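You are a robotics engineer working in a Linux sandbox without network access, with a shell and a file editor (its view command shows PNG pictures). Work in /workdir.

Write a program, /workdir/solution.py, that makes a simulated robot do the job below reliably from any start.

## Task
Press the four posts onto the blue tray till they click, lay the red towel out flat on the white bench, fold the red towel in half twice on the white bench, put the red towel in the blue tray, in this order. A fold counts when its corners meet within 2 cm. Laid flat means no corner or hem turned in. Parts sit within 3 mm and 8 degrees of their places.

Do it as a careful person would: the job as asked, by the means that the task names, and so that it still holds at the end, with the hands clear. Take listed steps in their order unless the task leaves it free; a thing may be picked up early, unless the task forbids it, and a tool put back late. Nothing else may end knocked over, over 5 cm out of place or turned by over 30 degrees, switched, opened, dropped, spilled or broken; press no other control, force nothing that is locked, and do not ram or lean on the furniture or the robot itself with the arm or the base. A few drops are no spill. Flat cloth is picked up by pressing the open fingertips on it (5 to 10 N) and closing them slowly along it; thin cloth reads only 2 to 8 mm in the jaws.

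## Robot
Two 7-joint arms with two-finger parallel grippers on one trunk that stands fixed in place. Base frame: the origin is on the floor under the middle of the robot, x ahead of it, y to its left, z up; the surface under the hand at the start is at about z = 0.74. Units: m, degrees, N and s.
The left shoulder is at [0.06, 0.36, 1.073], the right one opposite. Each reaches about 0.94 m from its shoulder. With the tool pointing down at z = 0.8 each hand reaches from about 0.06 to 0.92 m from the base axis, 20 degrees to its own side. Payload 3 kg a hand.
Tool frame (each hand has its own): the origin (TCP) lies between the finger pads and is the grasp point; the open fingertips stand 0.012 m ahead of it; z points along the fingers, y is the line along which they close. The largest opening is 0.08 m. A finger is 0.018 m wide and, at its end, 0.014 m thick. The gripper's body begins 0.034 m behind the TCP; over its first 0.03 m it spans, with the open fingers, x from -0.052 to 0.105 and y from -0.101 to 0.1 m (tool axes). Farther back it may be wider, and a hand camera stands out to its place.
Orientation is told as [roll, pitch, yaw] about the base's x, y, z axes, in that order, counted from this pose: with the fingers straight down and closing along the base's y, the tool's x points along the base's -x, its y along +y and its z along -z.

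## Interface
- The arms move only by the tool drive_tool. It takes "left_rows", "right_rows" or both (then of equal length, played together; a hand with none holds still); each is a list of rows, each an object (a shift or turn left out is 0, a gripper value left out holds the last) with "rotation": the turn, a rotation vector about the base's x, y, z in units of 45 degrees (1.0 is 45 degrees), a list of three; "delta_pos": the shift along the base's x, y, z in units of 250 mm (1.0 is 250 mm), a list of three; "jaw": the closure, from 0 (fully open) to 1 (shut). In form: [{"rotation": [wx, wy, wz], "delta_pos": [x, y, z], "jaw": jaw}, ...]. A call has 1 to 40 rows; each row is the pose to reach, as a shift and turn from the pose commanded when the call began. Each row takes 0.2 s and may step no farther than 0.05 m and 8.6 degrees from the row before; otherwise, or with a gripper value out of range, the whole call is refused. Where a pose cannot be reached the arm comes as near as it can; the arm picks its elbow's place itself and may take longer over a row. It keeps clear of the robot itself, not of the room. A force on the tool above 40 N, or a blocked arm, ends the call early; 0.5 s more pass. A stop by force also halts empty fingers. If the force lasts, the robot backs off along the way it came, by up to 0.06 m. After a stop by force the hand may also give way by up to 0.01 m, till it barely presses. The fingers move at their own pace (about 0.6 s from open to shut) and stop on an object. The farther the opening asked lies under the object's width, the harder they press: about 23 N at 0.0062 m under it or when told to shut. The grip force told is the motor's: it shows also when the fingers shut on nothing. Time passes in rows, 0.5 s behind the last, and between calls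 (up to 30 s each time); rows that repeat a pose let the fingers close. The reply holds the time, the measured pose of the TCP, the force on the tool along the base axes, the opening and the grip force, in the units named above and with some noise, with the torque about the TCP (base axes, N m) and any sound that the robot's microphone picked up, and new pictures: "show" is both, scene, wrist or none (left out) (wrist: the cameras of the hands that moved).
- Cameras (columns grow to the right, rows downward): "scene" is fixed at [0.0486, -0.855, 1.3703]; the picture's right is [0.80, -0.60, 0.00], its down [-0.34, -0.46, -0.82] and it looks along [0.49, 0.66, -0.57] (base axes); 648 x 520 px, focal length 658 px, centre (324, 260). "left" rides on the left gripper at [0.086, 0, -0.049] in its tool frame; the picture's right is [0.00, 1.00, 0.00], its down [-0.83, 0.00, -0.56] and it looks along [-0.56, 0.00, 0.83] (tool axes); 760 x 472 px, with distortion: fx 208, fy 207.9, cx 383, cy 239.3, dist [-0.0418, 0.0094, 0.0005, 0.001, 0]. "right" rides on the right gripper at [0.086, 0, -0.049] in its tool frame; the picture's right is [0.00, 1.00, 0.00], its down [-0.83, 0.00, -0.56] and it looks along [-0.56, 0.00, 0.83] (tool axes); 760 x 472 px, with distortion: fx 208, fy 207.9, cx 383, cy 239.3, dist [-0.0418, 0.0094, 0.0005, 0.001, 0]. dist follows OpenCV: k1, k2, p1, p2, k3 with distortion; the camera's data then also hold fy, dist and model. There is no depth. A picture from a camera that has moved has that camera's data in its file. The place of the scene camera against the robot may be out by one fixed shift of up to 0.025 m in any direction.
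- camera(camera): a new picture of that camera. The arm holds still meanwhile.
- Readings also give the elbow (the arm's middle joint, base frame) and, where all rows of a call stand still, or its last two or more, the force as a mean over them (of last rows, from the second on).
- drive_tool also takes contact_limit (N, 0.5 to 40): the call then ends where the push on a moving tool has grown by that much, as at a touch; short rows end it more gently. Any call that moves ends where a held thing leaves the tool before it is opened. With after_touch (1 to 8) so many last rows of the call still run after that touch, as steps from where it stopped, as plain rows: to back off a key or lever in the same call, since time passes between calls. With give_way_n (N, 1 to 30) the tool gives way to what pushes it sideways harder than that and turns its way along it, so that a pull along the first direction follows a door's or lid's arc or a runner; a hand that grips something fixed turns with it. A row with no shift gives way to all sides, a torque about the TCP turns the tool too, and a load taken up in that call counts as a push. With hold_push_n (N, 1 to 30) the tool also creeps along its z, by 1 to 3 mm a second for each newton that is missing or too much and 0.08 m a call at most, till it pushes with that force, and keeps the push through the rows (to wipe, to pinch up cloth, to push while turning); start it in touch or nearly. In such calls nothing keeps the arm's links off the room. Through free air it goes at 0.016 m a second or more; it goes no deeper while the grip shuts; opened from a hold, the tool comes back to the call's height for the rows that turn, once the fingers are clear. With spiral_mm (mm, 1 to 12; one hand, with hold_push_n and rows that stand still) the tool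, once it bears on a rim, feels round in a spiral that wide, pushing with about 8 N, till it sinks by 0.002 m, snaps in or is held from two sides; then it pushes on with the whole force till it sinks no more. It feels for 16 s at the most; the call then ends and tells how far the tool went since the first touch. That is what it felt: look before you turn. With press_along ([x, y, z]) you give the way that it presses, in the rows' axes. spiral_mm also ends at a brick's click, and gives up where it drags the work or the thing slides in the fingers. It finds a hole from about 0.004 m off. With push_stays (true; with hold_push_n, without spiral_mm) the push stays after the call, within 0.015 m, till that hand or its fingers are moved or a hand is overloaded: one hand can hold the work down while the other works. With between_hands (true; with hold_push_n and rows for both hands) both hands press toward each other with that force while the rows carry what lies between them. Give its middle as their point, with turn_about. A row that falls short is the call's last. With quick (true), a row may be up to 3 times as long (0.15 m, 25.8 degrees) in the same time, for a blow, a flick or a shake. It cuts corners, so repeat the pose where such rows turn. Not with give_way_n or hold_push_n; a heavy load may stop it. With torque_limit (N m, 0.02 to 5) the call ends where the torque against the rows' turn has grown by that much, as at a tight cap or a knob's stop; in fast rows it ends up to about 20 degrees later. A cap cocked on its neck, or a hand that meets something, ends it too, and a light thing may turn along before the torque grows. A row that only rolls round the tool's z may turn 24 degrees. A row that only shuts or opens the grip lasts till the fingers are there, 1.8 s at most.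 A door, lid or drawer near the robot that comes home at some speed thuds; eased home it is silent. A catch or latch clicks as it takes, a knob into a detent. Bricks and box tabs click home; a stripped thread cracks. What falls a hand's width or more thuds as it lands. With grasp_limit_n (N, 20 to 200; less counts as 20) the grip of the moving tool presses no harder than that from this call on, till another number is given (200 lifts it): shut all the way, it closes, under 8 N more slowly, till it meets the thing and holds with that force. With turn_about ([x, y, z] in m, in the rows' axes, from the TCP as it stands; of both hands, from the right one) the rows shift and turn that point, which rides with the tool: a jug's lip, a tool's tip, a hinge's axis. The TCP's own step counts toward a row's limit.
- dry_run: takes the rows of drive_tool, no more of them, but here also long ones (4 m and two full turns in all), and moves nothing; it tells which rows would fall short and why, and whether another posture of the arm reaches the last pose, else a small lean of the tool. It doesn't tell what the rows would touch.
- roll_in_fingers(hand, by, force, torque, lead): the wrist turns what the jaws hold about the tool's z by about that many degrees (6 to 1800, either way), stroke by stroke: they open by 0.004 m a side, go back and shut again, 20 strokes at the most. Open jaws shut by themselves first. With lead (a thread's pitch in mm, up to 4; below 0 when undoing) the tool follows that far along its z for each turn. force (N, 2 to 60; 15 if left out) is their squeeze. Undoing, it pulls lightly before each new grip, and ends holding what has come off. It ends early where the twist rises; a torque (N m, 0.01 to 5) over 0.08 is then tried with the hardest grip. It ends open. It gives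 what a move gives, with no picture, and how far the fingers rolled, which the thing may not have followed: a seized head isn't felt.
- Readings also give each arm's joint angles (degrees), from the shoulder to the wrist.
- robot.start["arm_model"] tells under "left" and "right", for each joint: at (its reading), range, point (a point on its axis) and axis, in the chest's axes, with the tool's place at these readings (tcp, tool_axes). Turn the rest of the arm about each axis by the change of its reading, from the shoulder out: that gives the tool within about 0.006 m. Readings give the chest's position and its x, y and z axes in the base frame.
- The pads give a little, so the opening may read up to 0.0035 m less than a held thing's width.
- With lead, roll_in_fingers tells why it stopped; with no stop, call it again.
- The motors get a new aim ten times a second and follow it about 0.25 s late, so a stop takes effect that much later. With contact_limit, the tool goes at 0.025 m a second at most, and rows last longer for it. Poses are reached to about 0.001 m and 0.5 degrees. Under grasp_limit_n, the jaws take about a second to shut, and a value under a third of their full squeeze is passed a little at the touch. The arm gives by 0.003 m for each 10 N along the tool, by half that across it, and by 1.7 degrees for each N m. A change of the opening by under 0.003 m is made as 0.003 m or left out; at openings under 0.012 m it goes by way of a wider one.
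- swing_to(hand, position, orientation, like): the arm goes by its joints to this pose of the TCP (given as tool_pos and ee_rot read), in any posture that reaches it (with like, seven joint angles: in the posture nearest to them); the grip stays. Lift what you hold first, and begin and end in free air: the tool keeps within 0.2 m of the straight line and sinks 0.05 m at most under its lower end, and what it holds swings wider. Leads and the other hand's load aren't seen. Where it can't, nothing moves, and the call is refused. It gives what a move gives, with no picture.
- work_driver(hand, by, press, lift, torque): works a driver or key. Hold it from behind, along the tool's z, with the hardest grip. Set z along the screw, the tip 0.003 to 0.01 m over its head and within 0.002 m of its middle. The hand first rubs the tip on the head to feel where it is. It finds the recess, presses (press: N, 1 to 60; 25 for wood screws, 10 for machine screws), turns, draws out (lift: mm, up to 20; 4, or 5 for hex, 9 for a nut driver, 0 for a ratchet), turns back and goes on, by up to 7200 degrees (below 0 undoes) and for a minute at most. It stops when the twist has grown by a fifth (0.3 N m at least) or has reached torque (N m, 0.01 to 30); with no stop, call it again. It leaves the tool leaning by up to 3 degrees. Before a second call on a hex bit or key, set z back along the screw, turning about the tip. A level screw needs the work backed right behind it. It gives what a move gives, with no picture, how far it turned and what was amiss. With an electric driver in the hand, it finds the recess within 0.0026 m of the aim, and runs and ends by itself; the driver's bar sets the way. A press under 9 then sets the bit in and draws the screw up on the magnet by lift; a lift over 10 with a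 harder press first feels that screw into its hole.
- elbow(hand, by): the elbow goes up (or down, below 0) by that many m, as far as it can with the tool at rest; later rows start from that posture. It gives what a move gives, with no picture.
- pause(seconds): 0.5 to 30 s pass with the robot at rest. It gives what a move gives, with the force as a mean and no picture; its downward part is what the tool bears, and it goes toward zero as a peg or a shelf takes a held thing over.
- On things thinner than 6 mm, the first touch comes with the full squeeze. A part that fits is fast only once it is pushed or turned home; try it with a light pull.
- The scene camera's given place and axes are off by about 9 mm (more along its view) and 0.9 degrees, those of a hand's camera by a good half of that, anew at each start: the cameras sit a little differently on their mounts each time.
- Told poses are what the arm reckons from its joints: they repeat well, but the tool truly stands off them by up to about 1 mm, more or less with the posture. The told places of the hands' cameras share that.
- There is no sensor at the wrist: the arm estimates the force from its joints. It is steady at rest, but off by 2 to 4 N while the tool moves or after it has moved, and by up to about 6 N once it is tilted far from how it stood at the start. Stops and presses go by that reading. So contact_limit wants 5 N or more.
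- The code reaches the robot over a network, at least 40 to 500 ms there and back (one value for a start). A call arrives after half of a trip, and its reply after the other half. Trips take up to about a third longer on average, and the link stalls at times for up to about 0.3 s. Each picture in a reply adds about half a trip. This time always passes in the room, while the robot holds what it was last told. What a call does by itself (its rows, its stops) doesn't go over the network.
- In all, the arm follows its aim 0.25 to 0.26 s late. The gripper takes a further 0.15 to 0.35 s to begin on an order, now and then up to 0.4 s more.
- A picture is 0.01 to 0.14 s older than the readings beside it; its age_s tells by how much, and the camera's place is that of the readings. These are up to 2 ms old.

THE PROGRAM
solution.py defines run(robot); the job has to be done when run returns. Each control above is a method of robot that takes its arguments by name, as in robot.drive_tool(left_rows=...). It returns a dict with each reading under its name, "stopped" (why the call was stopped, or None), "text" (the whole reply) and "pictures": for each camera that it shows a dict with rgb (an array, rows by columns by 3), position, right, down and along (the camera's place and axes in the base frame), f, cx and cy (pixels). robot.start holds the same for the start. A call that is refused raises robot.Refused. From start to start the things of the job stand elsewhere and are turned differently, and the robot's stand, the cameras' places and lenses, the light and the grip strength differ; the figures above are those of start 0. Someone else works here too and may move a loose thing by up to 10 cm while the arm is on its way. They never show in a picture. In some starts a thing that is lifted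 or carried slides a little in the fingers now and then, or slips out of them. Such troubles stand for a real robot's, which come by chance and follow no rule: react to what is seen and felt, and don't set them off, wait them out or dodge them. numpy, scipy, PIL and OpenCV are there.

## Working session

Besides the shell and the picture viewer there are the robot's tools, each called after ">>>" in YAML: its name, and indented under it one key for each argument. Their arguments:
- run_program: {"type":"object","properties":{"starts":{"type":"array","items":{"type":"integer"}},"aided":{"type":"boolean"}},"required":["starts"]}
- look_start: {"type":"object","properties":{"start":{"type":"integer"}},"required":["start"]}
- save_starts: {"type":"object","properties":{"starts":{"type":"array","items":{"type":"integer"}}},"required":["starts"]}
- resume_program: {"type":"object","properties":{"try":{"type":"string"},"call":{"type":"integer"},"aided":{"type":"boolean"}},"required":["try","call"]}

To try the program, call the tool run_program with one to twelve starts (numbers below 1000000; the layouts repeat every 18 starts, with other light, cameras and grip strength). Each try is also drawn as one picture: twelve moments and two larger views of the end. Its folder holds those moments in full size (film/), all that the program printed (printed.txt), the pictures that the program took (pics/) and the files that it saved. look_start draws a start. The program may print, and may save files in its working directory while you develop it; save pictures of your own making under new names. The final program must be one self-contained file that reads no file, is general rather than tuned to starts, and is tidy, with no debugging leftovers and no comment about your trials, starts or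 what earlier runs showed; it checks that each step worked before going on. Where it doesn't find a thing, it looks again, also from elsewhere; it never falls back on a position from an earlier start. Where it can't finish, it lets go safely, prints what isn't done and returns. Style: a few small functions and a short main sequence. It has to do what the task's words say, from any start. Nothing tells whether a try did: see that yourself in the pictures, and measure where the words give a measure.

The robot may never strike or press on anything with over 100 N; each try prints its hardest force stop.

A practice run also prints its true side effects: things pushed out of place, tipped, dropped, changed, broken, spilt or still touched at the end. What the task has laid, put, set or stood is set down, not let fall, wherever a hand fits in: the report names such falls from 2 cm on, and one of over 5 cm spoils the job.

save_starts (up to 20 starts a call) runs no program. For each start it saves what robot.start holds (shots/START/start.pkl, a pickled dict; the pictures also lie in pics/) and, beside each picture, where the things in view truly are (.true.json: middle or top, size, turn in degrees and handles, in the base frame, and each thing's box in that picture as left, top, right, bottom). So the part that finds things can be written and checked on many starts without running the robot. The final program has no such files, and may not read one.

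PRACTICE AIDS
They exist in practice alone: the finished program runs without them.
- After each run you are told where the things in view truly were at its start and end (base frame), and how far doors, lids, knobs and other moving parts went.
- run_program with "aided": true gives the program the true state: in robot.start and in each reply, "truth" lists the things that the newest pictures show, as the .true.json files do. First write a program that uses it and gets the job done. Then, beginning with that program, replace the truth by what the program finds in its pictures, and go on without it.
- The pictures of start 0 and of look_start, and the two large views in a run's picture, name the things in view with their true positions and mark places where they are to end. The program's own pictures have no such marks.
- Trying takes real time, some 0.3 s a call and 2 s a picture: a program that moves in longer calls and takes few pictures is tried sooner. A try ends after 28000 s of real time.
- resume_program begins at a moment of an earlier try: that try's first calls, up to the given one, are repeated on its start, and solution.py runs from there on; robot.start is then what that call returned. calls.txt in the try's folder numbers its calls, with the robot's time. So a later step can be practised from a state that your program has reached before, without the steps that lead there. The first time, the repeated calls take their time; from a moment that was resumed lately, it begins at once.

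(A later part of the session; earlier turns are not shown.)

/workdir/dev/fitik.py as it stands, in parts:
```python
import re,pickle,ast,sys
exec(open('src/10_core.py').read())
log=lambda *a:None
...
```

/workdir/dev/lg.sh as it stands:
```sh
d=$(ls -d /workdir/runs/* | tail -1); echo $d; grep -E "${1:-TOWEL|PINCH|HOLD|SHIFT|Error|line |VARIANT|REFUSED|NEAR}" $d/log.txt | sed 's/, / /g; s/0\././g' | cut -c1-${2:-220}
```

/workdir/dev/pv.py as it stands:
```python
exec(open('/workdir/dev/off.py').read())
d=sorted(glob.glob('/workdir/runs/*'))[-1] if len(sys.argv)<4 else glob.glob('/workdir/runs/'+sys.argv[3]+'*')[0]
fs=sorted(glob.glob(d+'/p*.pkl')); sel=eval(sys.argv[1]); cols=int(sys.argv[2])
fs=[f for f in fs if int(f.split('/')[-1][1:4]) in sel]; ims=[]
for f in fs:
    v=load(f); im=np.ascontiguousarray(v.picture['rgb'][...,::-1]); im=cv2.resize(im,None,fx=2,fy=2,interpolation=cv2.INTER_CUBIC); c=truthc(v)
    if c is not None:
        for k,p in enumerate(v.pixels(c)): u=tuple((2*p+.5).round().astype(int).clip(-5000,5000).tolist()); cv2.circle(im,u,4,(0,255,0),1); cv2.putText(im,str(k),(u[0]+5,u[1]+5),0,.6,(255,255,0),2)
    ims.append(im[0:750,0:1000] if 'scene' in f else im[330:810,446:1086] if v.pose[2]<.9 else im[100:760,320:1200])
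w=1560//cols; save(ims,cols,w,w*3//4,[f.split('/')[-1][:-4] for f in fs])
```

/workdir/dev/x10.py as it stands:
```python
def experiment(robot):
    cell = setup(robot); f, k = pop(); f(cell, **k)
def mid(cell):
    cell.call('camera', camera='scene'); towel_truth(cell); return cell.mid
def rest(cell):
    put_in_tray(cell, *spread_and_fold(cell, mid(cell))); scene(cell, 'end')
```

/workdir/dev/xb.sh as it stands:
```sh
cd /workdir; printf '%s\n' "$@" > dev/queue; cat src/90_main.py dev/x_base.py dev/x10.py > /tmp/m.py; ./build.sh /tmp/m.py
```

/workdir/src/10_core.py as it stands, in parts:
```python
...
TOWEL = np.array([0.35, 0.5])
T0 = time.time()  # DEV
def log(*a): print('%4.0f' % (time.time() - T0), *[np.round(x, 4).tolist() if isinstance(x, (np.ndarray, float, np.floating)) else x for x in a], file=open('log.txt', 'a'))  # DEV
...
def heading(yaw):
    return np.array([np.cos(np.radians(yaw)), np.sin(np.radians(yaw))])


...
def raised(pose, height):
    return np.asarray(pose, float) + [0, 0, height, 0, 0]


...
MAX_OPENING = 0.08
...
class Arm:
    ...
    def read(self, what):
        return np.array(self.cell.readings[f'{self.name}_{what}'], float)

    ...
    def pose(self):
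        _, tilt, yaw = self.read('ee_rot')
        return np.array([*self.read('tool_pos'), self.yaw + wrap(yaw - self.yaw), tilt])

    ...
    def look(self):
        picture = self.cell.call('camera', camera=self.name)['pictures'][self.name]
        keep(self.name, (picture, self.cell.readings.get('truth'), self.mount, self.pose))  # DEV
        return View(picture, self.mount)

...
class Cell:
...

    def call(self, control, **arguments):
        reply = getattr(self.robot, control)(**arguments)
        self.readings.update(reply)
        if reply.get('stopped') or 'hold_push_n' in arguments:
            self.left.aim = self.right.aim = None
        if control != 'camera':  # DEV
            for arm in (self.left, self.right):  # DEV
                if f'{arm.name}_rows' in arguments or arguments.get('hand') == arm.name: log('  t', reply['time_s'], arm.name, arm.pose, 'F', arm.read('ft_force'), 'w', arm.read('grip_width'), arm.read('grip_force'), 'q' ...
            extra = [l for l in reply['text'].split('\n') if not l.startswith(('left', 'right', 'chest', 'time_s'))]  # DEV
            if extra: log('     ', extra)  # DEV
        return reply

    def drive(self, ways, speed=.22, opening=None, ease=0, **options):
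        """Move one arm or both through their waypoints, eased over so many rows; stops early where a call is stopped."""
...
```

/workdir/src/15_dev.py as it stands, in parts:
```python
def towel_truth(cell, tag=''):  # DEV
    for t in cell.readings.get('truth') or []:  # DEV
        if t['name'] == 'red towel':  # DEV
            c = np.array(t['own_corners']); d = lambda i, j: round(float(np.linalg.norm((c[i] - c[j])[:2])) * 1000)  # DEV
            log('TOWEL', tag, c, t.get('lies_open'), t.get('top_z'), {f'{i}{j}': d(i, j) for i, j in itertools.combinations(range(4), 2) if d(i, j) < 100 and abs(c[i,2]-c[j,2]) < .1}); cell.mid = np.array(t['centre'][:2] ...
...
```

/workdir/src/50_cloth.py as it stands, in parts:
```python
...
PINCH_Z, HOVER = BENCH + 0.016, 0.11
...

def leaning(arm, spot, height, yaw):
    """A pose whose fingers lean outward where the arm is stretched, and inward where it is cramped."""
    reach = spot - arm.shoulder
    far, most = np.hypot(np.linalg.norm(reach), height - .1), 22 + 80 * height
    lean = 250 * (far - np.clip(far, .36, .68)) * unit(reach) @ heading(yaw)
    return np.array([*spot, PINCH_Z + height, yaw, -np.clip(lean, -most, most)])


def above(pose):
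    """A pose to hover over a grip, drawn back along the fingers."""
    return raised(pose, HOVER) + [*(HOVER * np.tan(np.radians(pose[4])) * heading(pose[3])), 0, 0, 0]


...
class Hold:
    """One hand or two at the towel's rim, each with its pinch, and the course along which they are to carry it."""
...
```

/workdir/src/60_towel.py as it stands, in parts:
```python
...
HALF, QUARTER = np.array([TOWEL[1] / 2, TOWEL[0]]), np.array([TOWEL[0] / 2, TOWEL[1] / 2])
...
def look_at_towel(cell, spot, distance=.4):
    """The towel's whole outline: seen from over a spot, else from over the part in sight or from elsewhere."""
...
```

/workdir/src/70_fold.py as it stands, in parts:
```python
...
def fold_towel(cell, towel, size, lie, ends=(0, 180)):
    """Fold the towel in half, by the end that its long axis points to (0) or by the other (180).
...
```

View /workdir/v/a.png

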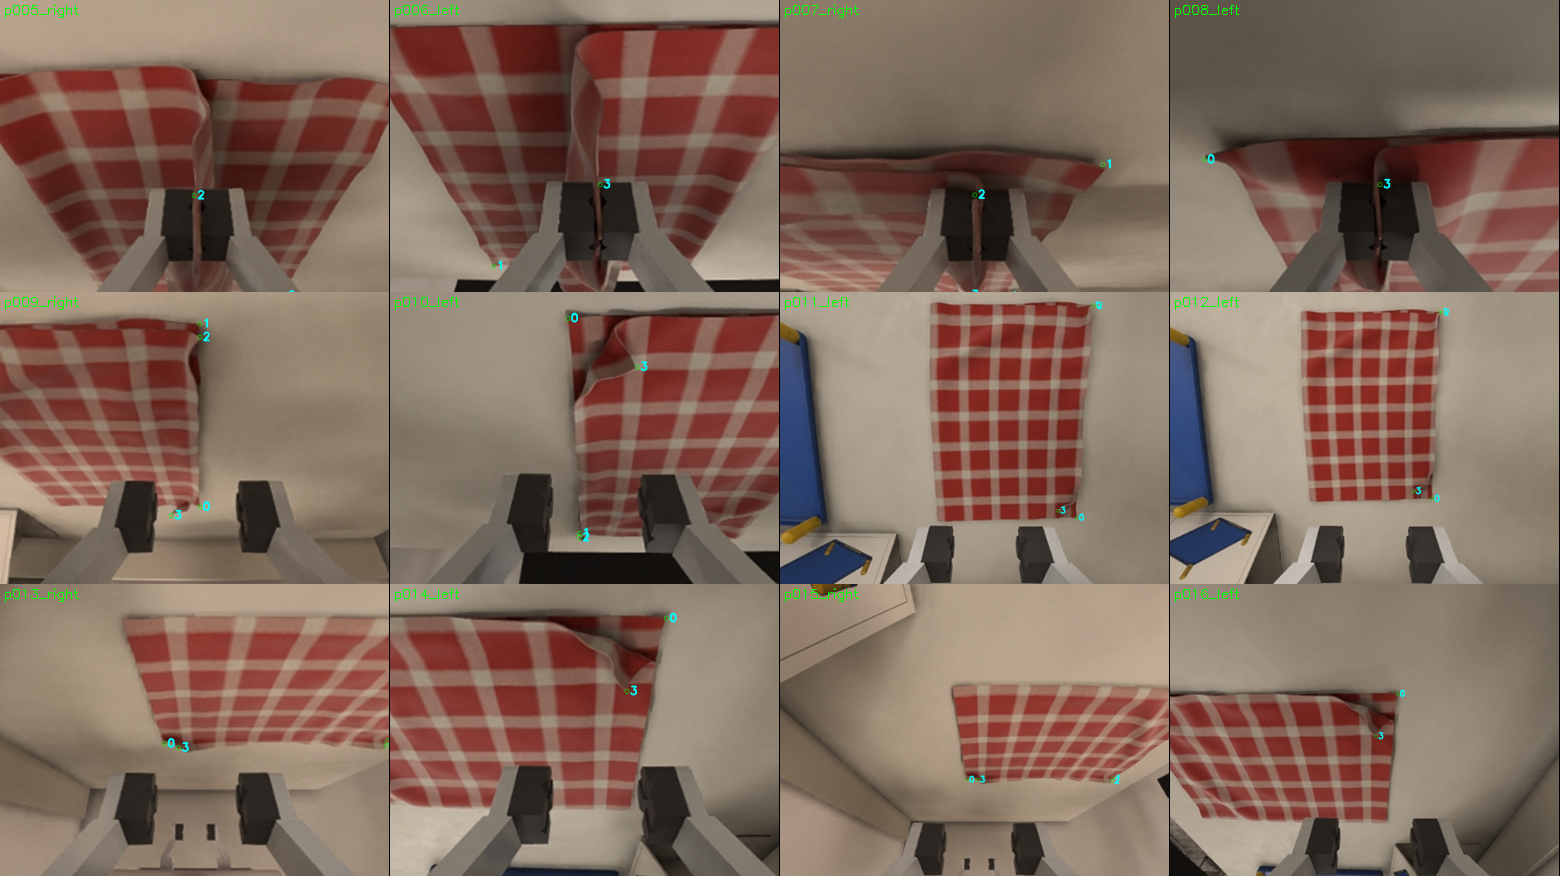

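```bash
cd /workdir && ls dev; grep -n -A16 "^def line\|^def lab(" dev/x*.py | cut -c1-260 | head -90; for r in 042 043 049 053; do d=$(ls -d runs/${r}_* | head -1); echo $d; grep -E "TOWEL|PINCH|LAB|VARIANT" $d/log.txt | sed 's/, / /g; s/ 0\./ ./g; s/\[0\./[./g' | cut -c1-200 | head -24; done
```

```text
all.sh
base0.py
feas.py
fitik.py
geo.py
grid.py
kin.py
lg.sh
line50.py
line60.py
m1.py
m_posts.py
mont.py
off.py
old50.py
old60.py
pads.py
pv.py
pw.py
queue
seq.py
show.py
t1.py
t2.py
t3.py
t4.py
t5.py
tA.py
tB.py
tC.py
tD.py
tE.py
tF.py
tG.py
tH.py
tI.py
tJ.py
tK.py
tL.py
tM.py
tcal.py
tdiag.py
tleaf.py
tout.py
tplan.py
tshape.py
tshow.py
tvis.py
vis.py
w50.py
w60.py
wrist.py
x1.py
x10.py
x2.py
x3.py
x4.py
x5.py
x6.py
x7.py
x8.py
x9.py
x_base.py
x_fold.py
xb.sh
y50.py
y60.py
z50.py
z60.py
dev/x6.py:61:def line(cell, end=(.73, .11, 0, 0), scoop=(.018, .052, .024), left='pinch', steps=((.34, .2), (.31, .15), (.23, .14), (.04, .012), (0, .004)), dx=(0, 0), pics=True, press=False, edge=.213):
dev/x6.py-62-    c = towel_truth(cell); R, L = cell.right, cell.left
dev/x6.py-63-    H = c[:, :2].mean(0); F = np.array([H[0] + .004, edge])
dev/x6.py-64-    seen = Outline(cell, L.look()); k = seen.as_rectangle(HALF, .04); log('SEEN', k and np.array([q.tip for q in k]))
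dev/x6.py-65-    F = seen.edge_near(F, 90); log('SEEN', H, F, seen.edge_near(H, -90))
dev/x6.py-66-    S = Pinch(*scoop, .002, EDGE_SCOOP.styles)
dev/x6.py-67-    hold = TH(cell, {R: (Corner(H + [dx[0], 0], -91, 0, 1), S), L: (Corner(F + [dx[1], 0], 89, 0, 1), EDGE_PINCH if left == 'pinch' else S)}, end[3] - 1)
dev/x6.py-68-    assert hold.plan(np.array(end), steps, .2)
dev/x6.py-69-    assert hold.take(); truth(cell, 'taken')
dev/x6.py-70-    if pics:
dev/x6.py-71-        for a in hold.grips: a.look()
dev/x6.py-72-    hold.follow(hold.stations[:7], .15); truth(cell, 'hung', pics)
dev/x6.py-73-    if pics:
dev/x6.py-74-        for a in hold.grips: a.look()
dev/x6.py-75-    hold.follow(hold.stations[6:], .12); truth(cell, 'held')
dev/x6.py-76-    hold.let_go(hold.grips, press)
dev/x6.py-77-    top(cell, np.array(end[:2]) - .08 * heading(end[3]), .22)
--
dev/x6.py:86:def lab(cell, r=(.012, .06), l=(.012, .06), force=5, cycles=1):
dev/x6.py-87-    c = towel_truth(cell); R, L = cell.right, cell.left; idx = {R: [1, 2], L: [0, 3]}; outs = {R: -136, L: -46}
dev/x6.py-88-    styles = [(180, t, -t / 30) for t in (0, -15)]
dev/x6.py-89-    for n in range(cycles):
dev/x6.py-90-        c = truth(cell, 'start')
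dev/x6.py-91-        hold = TH(cell, {a: (Corner(c[idx[a], :2].mean(0), outs[a], 0, 1), Pinch(*v, 0, .0005, styles)) for a, v in ((R, r), (L, l))}, -91)
dev/x6.py-92-        assert hold.plan(hold.start, [(.03, .1), (0, .004)], 0)
dev/x6.py-93-        if not n: assert hold.hover()
dev/x6.py-94-        grips = {a: hold.aim(a, 0) for a in outs}
dev/x6.py-95-        hold.work_jaws(grips, [1])
dev/x6.py-96-        cell.drive({arm: [raised(grip, .03), raised(grip, .002)] for arm, grip in grips.items()}, speed=.1); rel(cell, 'before', outs, idx)
dev/x6.py-97-        hold.work_jaws(grips, [1] * 4 + [*np.linspace(1, 0, 9), 0], hold_push_n=force); rel(cell, 'closed', outs, idx, True)
dev/x6.py-98-        cell.drive({a: [raised(g, .03), raised(g, .12) + [0, .05, 0, 0, 0]] for a, g in grips.items()}, speed=.1); rel(cell, 'lifted', outs, idx, True)
dev/x6.py-99-        cell.drive({a: [raised(g, .04) + [0, .02, 0, 0, 0], raised(g, .003)] for a, g in grips.items()}, speed=.1)
dev/x6.py-100-        hold.work_jaws(grips, [.6]); cell.drive({a: [raised(g, .05)] for a, g in grips.items()}, speed=.1); rel(cell, 'away', outs, idx, True)
dev/x6.py-101-def lab1(cell, plan=((0, .012, .06, 5), (1, .012, .06, 5), (0, .017, .07, 5), (1, .017, .07, 5))):
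dev/x6.py-102-    R, L = cell.right, cell.left
--
dev/x7.py:23:def lab(cell, tests):
dev/x7.py-24-    for name, idx, e, side, a, b, opening, roll, force, release in tests:
dev/x7.py-25-        arm = getattr(cell, name); c = truth(cell, 'start')
dev/x7.py-26-        tip = c[idx, :2].mean(0) if isinstance(idx, list) else np.array(idx); idx = idx if isinstance(idx, list) else []
dev/x7.py-27-        def rel(tag, pic=False):
dev/x7.py-28-            if pic: arm.look(); c = towel_truth(cell)
dev/x7.py-29-            else: c = truth(cell, '')
dev/x7.py-30-            r = np.c_[(c[idx, :2] - tip) @ np.column_stack([heading(e), heading(side)]), c[idx, 2] - BENCH]
dev/x7.py-31-            log('REL', tag, (1000 * r).round().astype(int), 'h', round(1000 * (arm.pose[2] - BENCH), 1), 'w', arm.read('grip_width'), 'Fz', arm.read('ft_force')[2], 'M', round(arm.read('ft_torque')[:2] @ heading(e + 90), 2))
dev/x7.py-32-        spot = tip - a * heading(side) - (b - opening / 2) * heading(e)
dev/x7.py-33-        grips = [leaning(arm, spot, 0, side + f) + [0, 0, 0, 0, t] for t in (0, -15, 15) for f in (180, 0)]
dev/x7.py-34-        arm.other.park(); way = arm.swing([[above(g), g] for g in grips], extra=[0, 1, .5, 1.5, .5, 1.5], opening=opening); g = way[1]
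dev/x7.py-35-        log('REL ----', name, idx, e, a, b, opening, roll, force, release, g[3:]); rel('before')
dev/x7.py-36-        cell.drive({arm: [raised(g, .03), raised(g, .005)]}, speed=.12, opening=opening)
dev/x7.py-37-        jaws(cell, arm, e, [opening] * 6, roll, hold_push_n=force); log('REL pressed', round(1000 * (arm.pose[2] - BENCH), 1), arm.read('ft_force'), round(arm.read('ft_torque')[:2] @ heading(e + 90), 2))
dev/x7.py-38-        r = jaws(cell, arm, e, [*np.linspace(opening, 0, 10), 0], [*np.linspace(0, roll, 10), roll], hold_push_n=force)
dev/x7.py-39-        if r['stopped']: log('REL STOP', arm.read('grip_width')); jaws(cell, arm, e, [*np.linspace(arm.read('grip_width'), 0, 7), 0], hold_push_n=force)
runs/042_start1
   1 VARIANT line {}
   1 TOWEL  [[.754 -0.036 .741] [.401 -0.031 .741] [.403 -0.027 .761] [.746 -0.037 .745]] .5 .761 {'03': 8 '12': 4}
  35 PINCH ['right' 'left'] [.0115 .0043]
  36 TOWEL taken [[.749 -0.028 .741] [.405 -0.022 .741] [.407 -0.021 .757] [.739 -0.028 .745]] .46 .774 {'03': 10 '12': 2}
  66 TOWEL hung [[.536 .106 .743] [.378 .114 .741] [.387 -0.025 .813] [.4 -0.001 .812]] .18 .966 {'23': 27}
 101 TOWEL held [[.657 .087 .741] [.489 .131 .741] [.555 -0.017 .746] [.632 -0.031 .746]] .32 .777 {'23': 78}
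 133 TOWEL END [[.657 .087 .741] [.489 .131 .741] [.557 -0.018 .746] [.634 -0.031 .744]] .32 .778 {'23': 78}
runs/043_start1
   1 VARIANT lab {}
   1 TOWEL  [[.754 -0.036 .741] [.401 -0.031 .741] [.403 -0.027 .761] [.746 -0.037 .745]] .5 .761 {'03': 8 '12': 4}
   2 TOWEL start [[.754 -0.036 .741] [.401 -0.031 .741] [.403 -0.027 .761] [.746 -0.037 .745]] .5 .761 {'03': 8 '12': 4}
runs/049_start1
   1 VARIANT over dict(size=HALF facing=0 path=[(0,.14),(.07,.125),(.125,.07),.185] then=carry)
   1 TOWEL  [[.754 -0.036 .741] [.401 -0.031 .741] [.403 -0.027 .761] [.746 -0.037 .745]] .5 .761 {'03': 8 '12': 4}
   6 TOWEL seen [[.754 -0.036 .741] [.401 -0.031 .741] [.403 -0.027 .761] [.746 -0.037 .745]] .5 .761 {'03': 8 '12': 4}
  68 PINCH ['right' 'left'] [.0032 .0076]
  68 TOWEL taken [[.703 -0.023 .748] [.405 -0.03 .741] [.406 -0.025 .761] [.703 -0.018 .767]] .45 .775 {'03': 5 '12': 5}
  95 TOWEL up [[.701 -0.023 .88] [.46 -0.037 .741] [.465 -0.034 .76] [.7 -0.018 .899]] .37 .906 {'03': 5 '12': 6}
 126 TOWEL near [[.577 -0.02 .81] [.46 -0.037 .741] [.465 -0.034 .76] [.576 -0.012 .829]] .28 .835 {'03': 8 '12': 6}
 159 TOWEL down [[.509 -0.023 .75] [.452 -0.04 .741] [.454 -0.035 .758] [.508 -0.016 .769]] .26 .774 {'01': 59 '02': 56 '03': 7 '12': 5 '13': 61 '23': 57}
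 177 TOWEL away [[.465 -0.033 .76] [.451 -0.039 .741] [.449 -0.033 .747] [.461 -0.025 .752]] .26 .764 {'01': 15 '02': 16 '03': 9 '12': 6 '13': 17 '23': 14}
 187 TOWEL seen [[.465 -0.033 .76] [.451 -0.039 .741] [.449 -0.033 .747] [.461 -0.025 .752]] .26 .764 {'01': 15 '02': 16 '03': 9 '12': 6 '13': 17 '23': 14}
 221 PINCH ['right'] [.004]
 223 TOWEL taken [[.475 -0.045 .761] [.46 -0.05 .741] [.458 -0.047 .747] [.469 -0.039 .752]] .23 .782 {'01': 16 '02': 17 '03': 8 '12': 4 '13': 14 '23': 14}
 252 TOWEL hung [[.551 .044 .775] [.614 -0.027 .741] [.559 .017 .75] [.558 .036 .761]] .1 .926 {'01': 95 '02': 28 '03': 11 '12': 70 '13': 84 '23': 19}
 255 TOWEL hung [[.551 .044 .775] [.614 -0.027 .741] [.559 .017 .75] [.559 .036 .761]] .1 .926 {'01': 95 '02': 28 '03': 11 '12': 70 '13': 84 '23': 19}
 289 TOWEL down [[.483 -0.193 .76] [.595 -0.109 .746] [.528 -0.135 .746] [.478 -0.174 .751]] .22 .786 {'02': 73 '03': 20 '12': 72 '23': 63}
 329 TOWEL end [[.482 -0.201 .76] [.595 -0.116 .746] [.526 -0.143 .746] [.476 -0.182 .75]] .23 .785 {'02': 73 '03': 20 '12': 74 '23': 63}
runs/053_start1
   1 VARIANT drag4 dict()
   1 TOWEL  [[.509 .111 .76] [.501 .123 .741] [.506 .127 .747] [.516 .117 .753]] .26 .762 {'01': 14 '02': 16 '03': 9 '12': 6 '13': 16 '23': 14}
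   4 TOWEL seen [[.509 .111 .76] [.501 .123 .741] [.506 .127 .747] [.516 .117 .753]] .26 .762 {'01': 14 '02': 16 '03': 9 '12': 6 '13': 16 '23': 14}
   4 TOWEL  [[.509 .111 .76] [.501 .123 .741] [.506 .127 .747] [.516 .117 .753]] .26 .762 {'01': 14 '02': 16 '03': 9 '12': 6 '13': 16 '23': 14}
   4 TOWEL  [[.509 .111 .76] [.501 .123 .741] [.506 .127 .747] [.516 .117 .753]] .26 .762 {'01': 14 '02': 16 '03': 9 '12': 6 '13': 16 '23': 14}
   4 TOWEL  [[.509 .111 .76] [.501 .123 .741] [.506 .127 .747] [.516 .117 .753]] .26 .762 {'01': 14 '02': 16 '03': 9 '12': 6 '13': 16 '23': 14}
   4 TOWEL  [[.509 .111 .76] [.501 .123 .741] [.506 .127 .747] [.516 .117 .753]] .26 .762 {'01': 14 '02': 16 '03': 9 '12': 6 '13': 16 '23': 14}
  19 TOWEL pressed [[.509 .111 .76] [.501 .123 .741] [.506 .127 .747] [.516 .117 .753]] .26 .762 {'01': 14 '02': 16 '03': 9 '12': 6 '13': 16 '23': 14}
  37 TOWEL slid [[.588 .212 .76] [.591 .225 .741] [.597 .223 .747] [.597 .21 .752]] .26 .761 {'01': 13 '02': 14 '03': 9 '12': 6 '13': 16 '23': 13}
  55 TOWEL seen [[.588 .211 .76] [.591 .225 .741] [.597 .223 .747] [.596 .21 .753]] .26 .761 {'01': 14 '02': 15 '03': 8 '12': 6 '13': 16 '23': 13}
  55 TOWEL  [[.588 .211 .76] [.591 .225 .741] [.597 .223 .747] [.596 .21 .753]] .26 .761 {'01': 14 '02': 15 '03': 8 '12': 6 '13': 16 '23': 13}
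  55 TOWEL  [[.588 .211 .76] [.591 .225 .741] [.597 .223 .747] [.596 .21 .753]] .26 .761 {'01': 14 '02': 15 '03': 8 '12': 6 '13': 16 '23': 13}
  55 TOWEL  [[.588 .211 .76] [.591 .225 .741] [.597 .223 .747] [.596 .21 .753]] .26 .761 {'01': 14 '02': 15 '03': 8 '12': 6 '13': 16 '23': 13}
  55 TOWEL  [[.588 .211 .76] [.591 .225 .741] [.597 .223 .747] [.596 .21 .753]] .26 .761 {'01': 14 '02': 15 '03': 8 '12': 6 '13': 16 '23': 13}
 120 PINCH ['right'] [.0036]
 124 TOWEL taken [[.592 .202 .76] [.596 .215 .741] [.602 .213 .747] [.6 .2 .753]] .24 .778 {'01': 14 '02': 15 '03': 8 '12': 6 '13': 16 '23': 13}
 161 TOWEL staged [[.613 .082 .76] [.621 .094 .741] [.626 .09 .748] [.62 .078 .753]] .24 .793 {'01': 14 '02': 15 '03': 8 '12': 6 '13': 16 '23': 13}
 189 TOWEL rim [[.621 -0.032 .755] [.628 -0.023 .741] [.633 -0.025 .748] [.628 -0.036 .751]] .23 .8 {'01': 11 '02': 14 '03': 8 '12': 5 '13': 13 '23': 12}
 211 TOWEL down [[.627 -0.093 .78] [.637 -0.075 .754] [.64 -0.079 .769] [.633 -0.089 .772]] .24 .791 {'01': 21 '02': 19 '03': 7 '12': 5 '13': 15 '23': 12}
 235 TOWEL in [[.628 -0.093 .781] [.637 -0.075 .754] [.641 -0.079 .769] [.633 -0.089 .772]] .25 .781 {'01': 20 '02': 19 '03': 6 '12': 6 '13': 15 '23': 13}
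 253 TOWEL pressed [[.628 -0.093 .781] [.637 -0.075 .754] [.641 -0.079 .769] [.633 -0.089 .772]] .25 .781 {'01': 20 '02': 19 '03': 6 '12': 6 '13': 15 '23': 13}
 271 TOWEL slid [[.522 -0.135 .763] [.519 -0.12 .747] [.524 -0.12 .755] [.525 -0.132 .758]] .25 .765 {'01': 15 '02': 15 '03': 4 '12': 5 '13': 13 '23': 12}
 286 TOWEL end [[.521 -0.135 .763] [.519 -0.12 .747] [.523 -0.12 .754] [.525 -0.131 .758]] .26 .764 {'01': 15 '02': 15 '03': 6 '12': 4 '13': 13 '23': 11}
```

```bash
cd /workdir && sed -n '158,196p' runs/057_start1/calls.txt | cut -c1-150; sed -n 1,22p dev/x7.py | cut -c1-250; cat dev/pads.py | head -20
```

```text
158 320.5 s drive_tool
159 322.4 s swing_to
160 325.5 s swing_to
161 325.6 s camera
162 325.8 s camera
163 327.1 s swing_to
164 327.2 s camera
165 332.1 s swing_to
166 334.3 s swing_to
167 334.4 s camera
168 334.7 s camera
169 336.1 s drive_tool
170 338.1 s drive_tool
171 342.1 s drive_tool
172 343.6 s drive_tool
173 347.0 s drive_tool
174 347.1 s camera
175 350.9 s drive_tool
176 351.0 s camera
177 351.3 s camera
178 354.1 s drive_tool
179 354.2 s camera
180 354.4 s camera
181 356.8 s drive_tool
182 358.6 s drive_tool
183 358.7 s camera
184 358.9 s camera
185 362.2 s swing_to
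186 367.0 s swing_to
187 367.1 s camera
188 368.5 s swing_to
189 368.6 s camera
190 372.5 s swing_to
191 375.5 s swing_to
192 375.6 s camera
193 375.9 s camera
194 377.3 s drive_tool
195 378.9 s drive_tool
196 379.9 s drive_tool
def setup(robot):
    cell = truth_cell(robot, 1); cell.fitted = [0, 1, 2, 3]; cell.leaflet = np.array([.825, -.185, 2])
    cell.left.mount = pickle.load(open('/workdir/runs/010_start1/p028_left.pkl', 'rb'))[2]; cell.right.mount = pickle.load(open('/workdir/runs/010_start1/p019_right.pkl', 'rb'))[2]
    return cell
def truth(cell, tag, pic=False):
    if pic: return scene(cell, tag)
    cell.call('camera', camera='scene'); return towel_truth(cell, tag)
def experiment(robot):
    cell = setup(robot); f, k = pop(); f(cell, **k)
def both(cell):
    towel = look_at_towel(cell, towel_truth(cell).mean(0)[:2])
    towel = fold_towel(cell, towel, TOWEL, TOP_PINCH); log('FOLD1', bool(towel))
    towel = fold_towel(cell, towel, HALF, CORNER_SCOOP); log('FOLD2', bool(towel))
def second(cell):
    towel_truth(cell)
    towel = look_at_towel(cell, cell.mid, .3)
    towel = fold_towel(cell, towel, HALF, CORNER_SCOOP); log('FOLD2', bool(towel))
def jaws(cell, arm, e, widths, rolls=None, **o):
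    """inner finger stays; e = direction to the outer finger"""
    rolls = np.zeros(len(widths)) + (0 if rolls is None else rolls); w0 = widths[0]
    rows = [{'jaw': float(1 - w / .08), 'delta_pos': [*((w - w0) / 2 * heading(e) / .25).tolist(), 0.], 'rotation': [*(heading(e + 90) * r / 45).tolist(), 0.]} for w, r in zip(widths, rolls)]
    return cell.call('drive_tool', **{f'{arm.name}_rows': rows}, **o)
import pickle,cv2,numpy as np
ims=[]
for i in range(18):
    s=pickle.load(open(f'shots/{i}/start.pkl','rb'))
    for h in ('left','right'):
        p=s['pictures'][h]
        print(i,h,p['f'],p['fy'],p['cx'],p['cy'],p['dist'],p['rgb'].shape)
        ims.append(p['rgb'][270:400,230:540,::-1])
cv2.imwrite('v/a.png',np.vstack([np.hstack(ims[r*6:r*6+6]) for r in range(6)]))
```

```bash
cd /workdir && python3 - <<'EOF'
import re
s=open('src/10_core.py').read()
s=s.replace("""    def call(self, control, **arguments):
        reply""","""    def call(self, control, **arguments):
        if time.time() - T0 > LIMIT[0]: raise TimeoutError('real time is up')  # DEV
        reply""")
s=s.replace("T0 = time.time()  # DEV","T0, LIMIT = time.time(), [1500]  # DEV")
open('src/10_core.py','w').write(s)
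s=open('src/50_cloth.py').read()
s=s.replace('''def leaning(arm''','''def stroke(cell, starts, roll=2, push=4):
    """Smooth cloth from poses of the shut fingers on, each (pose, direction): one fingertip pins it, the other wipes that way."""
    cell.drive({arm: [raised(pose, .04)] for arm, (pose, _) in starts.items()}, speed=.12, opening=0)
    for arm in starts: pass
    cell.drive({arm: [raised(pose, .04), raised(pose, .04), raised(pose, .007)] for arm, (pose, _) in starts.items()}, speed=.1)
    cell.call('drive_tool', hold_push_n=push, **{
        f'{arm.name}_rows': [{'jaw': float(1 - part), 'delta_pos': [*(part * MAX_OPENING / 2 * heading(way) / .25).tolist(), 0.0],
                              'rotation': [*(roll / 45 * heading(way - 90)).tolist(), 0.0]} for part in [0] * 5 + [*np.linspace(.1, 1, 8), 1]]
        for arm, (_, way) in starts.items()})
    for a in starts: a.look()  # DEV
    towel_truth(cell, 'stroked')  # DEV
    cell.drive({arm: [raised(arm.pose, .035), above(arm.pose)] for arm in starts}, speed=.12)


def leaning(arm''').replace("    for arm in starts: pass\n","")
open('src/50_cloth.py','w').write(s)
EOF
cat >> dev/x10.py <<'EOF'
def unroll(cell, arms, way, back=.038, **k):
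    roots = {a: np.array([*a.pose[:2], PINCH_Z, *a.pose[3:]]) for a in arms}
    cell.drive({a: [a.pose, a.pose, a.pose] for a in arms}, opening=.02)
    cell.drive({a: [raised(a.pose, .04)] for a in arms}, speed=.1)
    for a in arms: a.look()
    towel_truth(cell, 'opened')
    stroke(cell, {a: (r - [*(back * heading(way)), 0, 0, 0], way) for a, r in roots.items()}, **k)
    for a in arms: a.look()
    towel_truth(cell, 'unrolled')
def u1(cell, **k):
    LIMIT[0] = 420
    unroll(cell, [cell.right, cell.left], 90, **k)
    Hold.sweep_out = lambda h: unroll(cell, list(h.grips), h.stations[-1, 3], **k)
    t = look_at_towel(cell, cell.mid, .35)
    fold_towel(cell, t, HALF, 0, [0] if 0 else [180])
EOF
bash dev/xb.sh "u1, {}"
```

```text
1631 solution.py
```

>>> resume_program:
  try: "057_start1"
  call: 180
  aided: true

```text
start 1: the program ran to its end; ended at 416 s after 48 calls; force stops 0; side effects: none; picture: runs/058_start1/film.png
truly, at the start (base frame, m): blue tray middle [0.63, -0.227, 0.755], turned 88.0 degrees; yellow post middle [0.491, 0.0, 0.75], turned -133.0 degrees; yellow post middle [0.749, 0.073, 0.75], turned 139.0 degrees; yellow post middle [0.622, 0.064, 0.75], turned -41.0 degrees; yellow post middle [0.4, -0.058, 0.75], turned 81.0 degrees; red towel middle [0.621, 0.287, 0.761], its own corners [[0.538, 0.173, 0.741], [0.605, 0.211, 0.742], [0.756, 0.262, 0.741], [0.588, 0.446, 0.741]], 24% lying open; white bench top [0.693, 0.17, 0.74], turned 90.0 degrees; towel tray top [0.63, -0.227, 0.745], turned 88.0 degrees; leaflet middle [0.914, -0.182, 0.873], turned -89.0 degrees
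truly, at the end (base frame, m): blue tray middle [0.631, -0.226, 0.755], turned 88.0 degrees; yellow post middle [0.782, -0.344, 0.784], turned -139.0 degrees; yellow post middle [0.474, -0.336, 0.784], turned 48.0 degrees; yellow post middle [0.48, -0.108, 0.784], turned 119.0 degrees; yellow post middle [0.788, -0.116, 0.784], turned 138.0 degrees; red towel middle [0.627, 0.216, 0.744], its own corners [[0.704, 0.338, 0.744], [0.705, 0.334, 0.75], [0.712, 0.344, 0.751], [0.701, 0.34, 0.744]], 26% lying open; white bench top [0.693, 0.17, 0.74], turned 90.0 degrees; towel tray top [0.631, -0.226, 0.745], turned 88.0 degrees
```

```bash
cd /workdir; bash dev/lg.sh 'TOWEL|PINCH|STAG|Error|line |VARIANT|REFUSED|FAULT|RECT|BELOW|SLID|INSIDE|SPAN|kept' 200 | head -70;  bash dev/lg.sh ' t ' 150 | head -16
```

```text
/workdir/runs/058_start1
  71 VARIANT u1 {}
  85 kept 1 right
  88 kept 2 left
  88 TOWEL opened [[.784 .336 .748] [.434 .334 .745] [.432 .284 .75] [.783 .277 .744]] .5 .757 {'03': 59 '12': 50}
 111 kept 3 right
 113 kept 4 left
 113 TOWEL stroked [[.783 .333 .746] [.435 .333 .741] [.444 .335 .743] [.774 .323 .745]] .5 .755 {'03': 13 '12': 9}
 120 kept 5 right
 122 kept 6 left
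 122 TOWEL unrolled [[.783 .333 .747] [.435 .333 .743] [.443 .334 .745] [.779 .328 .747]] .5 .756 {'03': 6 '12': 8}
 132 kept 7 left
 132 TOWEL seen [[.783 .333 .747] [.435 .333 .743] [.443 .334 .745] [.779 .328 .747]] .5 .756 {'03': 6 '12': 8}
 132 RECT [.2432 .3533 .2561 .3525] .9916 [.0056 .0 .0033 .0054]
 139 kept 8 right
 141 kept 9 left
 166 PINCH ['right' 'left'] [.0043 .0079]
 166 TOWEL taken [[.784 .331 .747] [.471 .332 .741] [.482 .332 .752] [.78 .326 .747]] .46 .772 {'03': 6 '12': 11}
 179 kept 10 scene
 179 TOWEL up [[.705 .336 .746] [.47 .331 .884] [.476 .331 .9] [.701 .332 .747]] .34 .919 {'03': 6 '12': 6}
 194 kept 11 right
 194 BELOW right [.7136 .0825] [.0019 -.0138] .0065
 196 kept 12 left
 197 BELOW left [.7053 .3389] [-.0005 .0028] .0056
 197 TOWEL near [[.705 .336 .746] [.594 .334 .799] [.601 .334 .815] [.701 .332 .747]] .26 .834 {'03': 6 '12': 7}
 208 kept 13 right
 209 kept 14 left
 209 TOWEL down [[.704 .336 .747] [.647 .339 .747] [.66 .339 .754] [.7 .333 .747]] .24 .773 {'01': 57 '02': 44 '03': 5 '12': 13 '13': 53 '23': 40}
 219 kept 15 right
 221 kept 16 left
 221 TOWEL opened [[.705 .336 .747] [.649 .338 .759] [.664 .34 .755] [.702 .335 .747]] .25 .763 {'01': 56 '02': 41 '03': 3 '12': 15 '13': 53 '23': 38}
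 244 kept 17 right
 246 kept 18 left
 246 TOWEL stroked [[.704 .338 .742] [.705 .331 .747] [.713 .344 .747] [.701 .34 .743]] .26 .763 {'01': 7 '02': 11 '03': 4 '12': 15 '13': 10 '23': 13}
 253 kept 19 right
 254 kept 20 left
 254 TOWEL unrolled [[.704 .338 .744] [.705 .334 .75] [.712 .344 .751] [.701 .34 .744]] .26 .762 {'01': 4 '02': 10 '03': 4 '12': 12 '13': 7 '23': 12}
 255 kept 21 right
 256 kept 22 left
 264 kept 23 left
 264 TOWEL seen [[.704 .338 .744] [.705 .334 .75] [.712 .344 .751] [.701 .34 .744]] .26 .762 {'01': 4 '02': 10 '03': 4 '12': 12 '13': 7 '23': 12}
 264 RECT [.1802 .2642 .1764 .2499] 1.0534 [.0036 .0008 .0001 .0012]
/workdir/runs/058_start1
  78   t 355.7 left [.7673 .2822 .7595 -179.8 -2.8] F [1.7 .1 -2.3] w .0194 .1 q [-21.0 64.0 37.0 78.0 -41.0 55.0 -154.0]
  78   t 355.7 right [.4481 .2921 .7606 -.4 -1.8] F [-.8 -.7 1.2] w .0194 .1 q [61.0 6.0 .0 72.0 -14.0 43.0 71.0]
  83   t 356.9 left [.7672 .2831 .8 -179.8 -2.7] F [-.2 .3 -2.6] w .0194 .1 q [-23.0 59.0 39.0 81.0 -4.0 57.0 -154.0]
  83   t 356.9 right [.4479 .2923 .7997 -.4 -1.8] F [.1 .3 -1.4] w .0194 .1 q [6.0 56.0 .0 75.0 -14.0 45.0 7.0]
  91   t 358.9 left [.7676 .2441 .7956 -179.8 -2.9] F [.2 1.9 .3] w .0 28.7 q [-19.0 61.0 39.0 78.0 -4.0 58.0 -152.0]
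  91   t 358.9 right [.4482 .2541 .7965 -.2 -1.8] F [-1.5 -.3 .7] w .0 28.9 q [59.0 5.0 -.0 86.0 -14.0 4.0 7.0]
  93   t 36.3 left [.7683 .2442 .7632 -179.8 -2.9] F [.3 .1 -1.2] w .0 28.2 q [-18.0 64.0 37.0 76.0 -41.0 56.0 -152.0]
  93   t 36.3 right [.4488 .2542 .7635 -.4 -1.9] F [-.7 -.4 .9] w .0 28.3 q [59.0 54.0 -1.0 85.0 -15.0 37.0 71.0]
 109   t 363.7 left [.7688 .2832 .7565 -179.7 -2.7] F [-.1 -1.2 5.0] w .0799 .5 q [-19.0 63.0 35.0 78.0 -42.0 55.0 -153.0]
 109   t 363.7 right [.45 .2939 .7579 -.8 -1.9] F [-.8 -2.5 3.8] w .0799 .0 q [6.0 6.0 .0 73.0 -14.0 4.0 71.0]
 119   t 365.9 left [.7729 .2844 .8648 -179.8 -2.8] F [.7 -1.3 -1.6] w .0796 .1 q [-23.0 54.0 4.0 8.0 -36.0 63.0 -156.0]
 119   t 365.9 right [.4284 .2951 .8665 -1.0 -1.9] F [-.4 -.8 -.2] w .0799 .1 q [62.0 47.0 .0 79.0 -13.0 49.0 71.0]
 126   t 369.3 right [.4204 -.2775 1.0498 .1 15.0] F [-.4 .0 .3] w .0799 .1 q [1.0 -21.0 1.0 142.0 4.0 74.0 1.0]
 131   t 373.9 left [.6908 .21 1.0071 -359.8 25.0] F [.9 1.1 -1.5] w .0796 .1 q [19.0 39.0 -12.0 68.0 11.0 98.0 8.0]
 136   t 377.6 left [.4807 .3213 .8658 -88.7 .2] F [1.6 -1.6 -1.3] w .0796 .1 q [-5.0 3.0 1.0 152.0 -2.0 25.0 -82.0]
```

```bash
cd /workdir && python3 dev/pv.py '[1,2,3,4,5,6,15,16,19,20,22,23]' 4
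```

```text
(no output)
```

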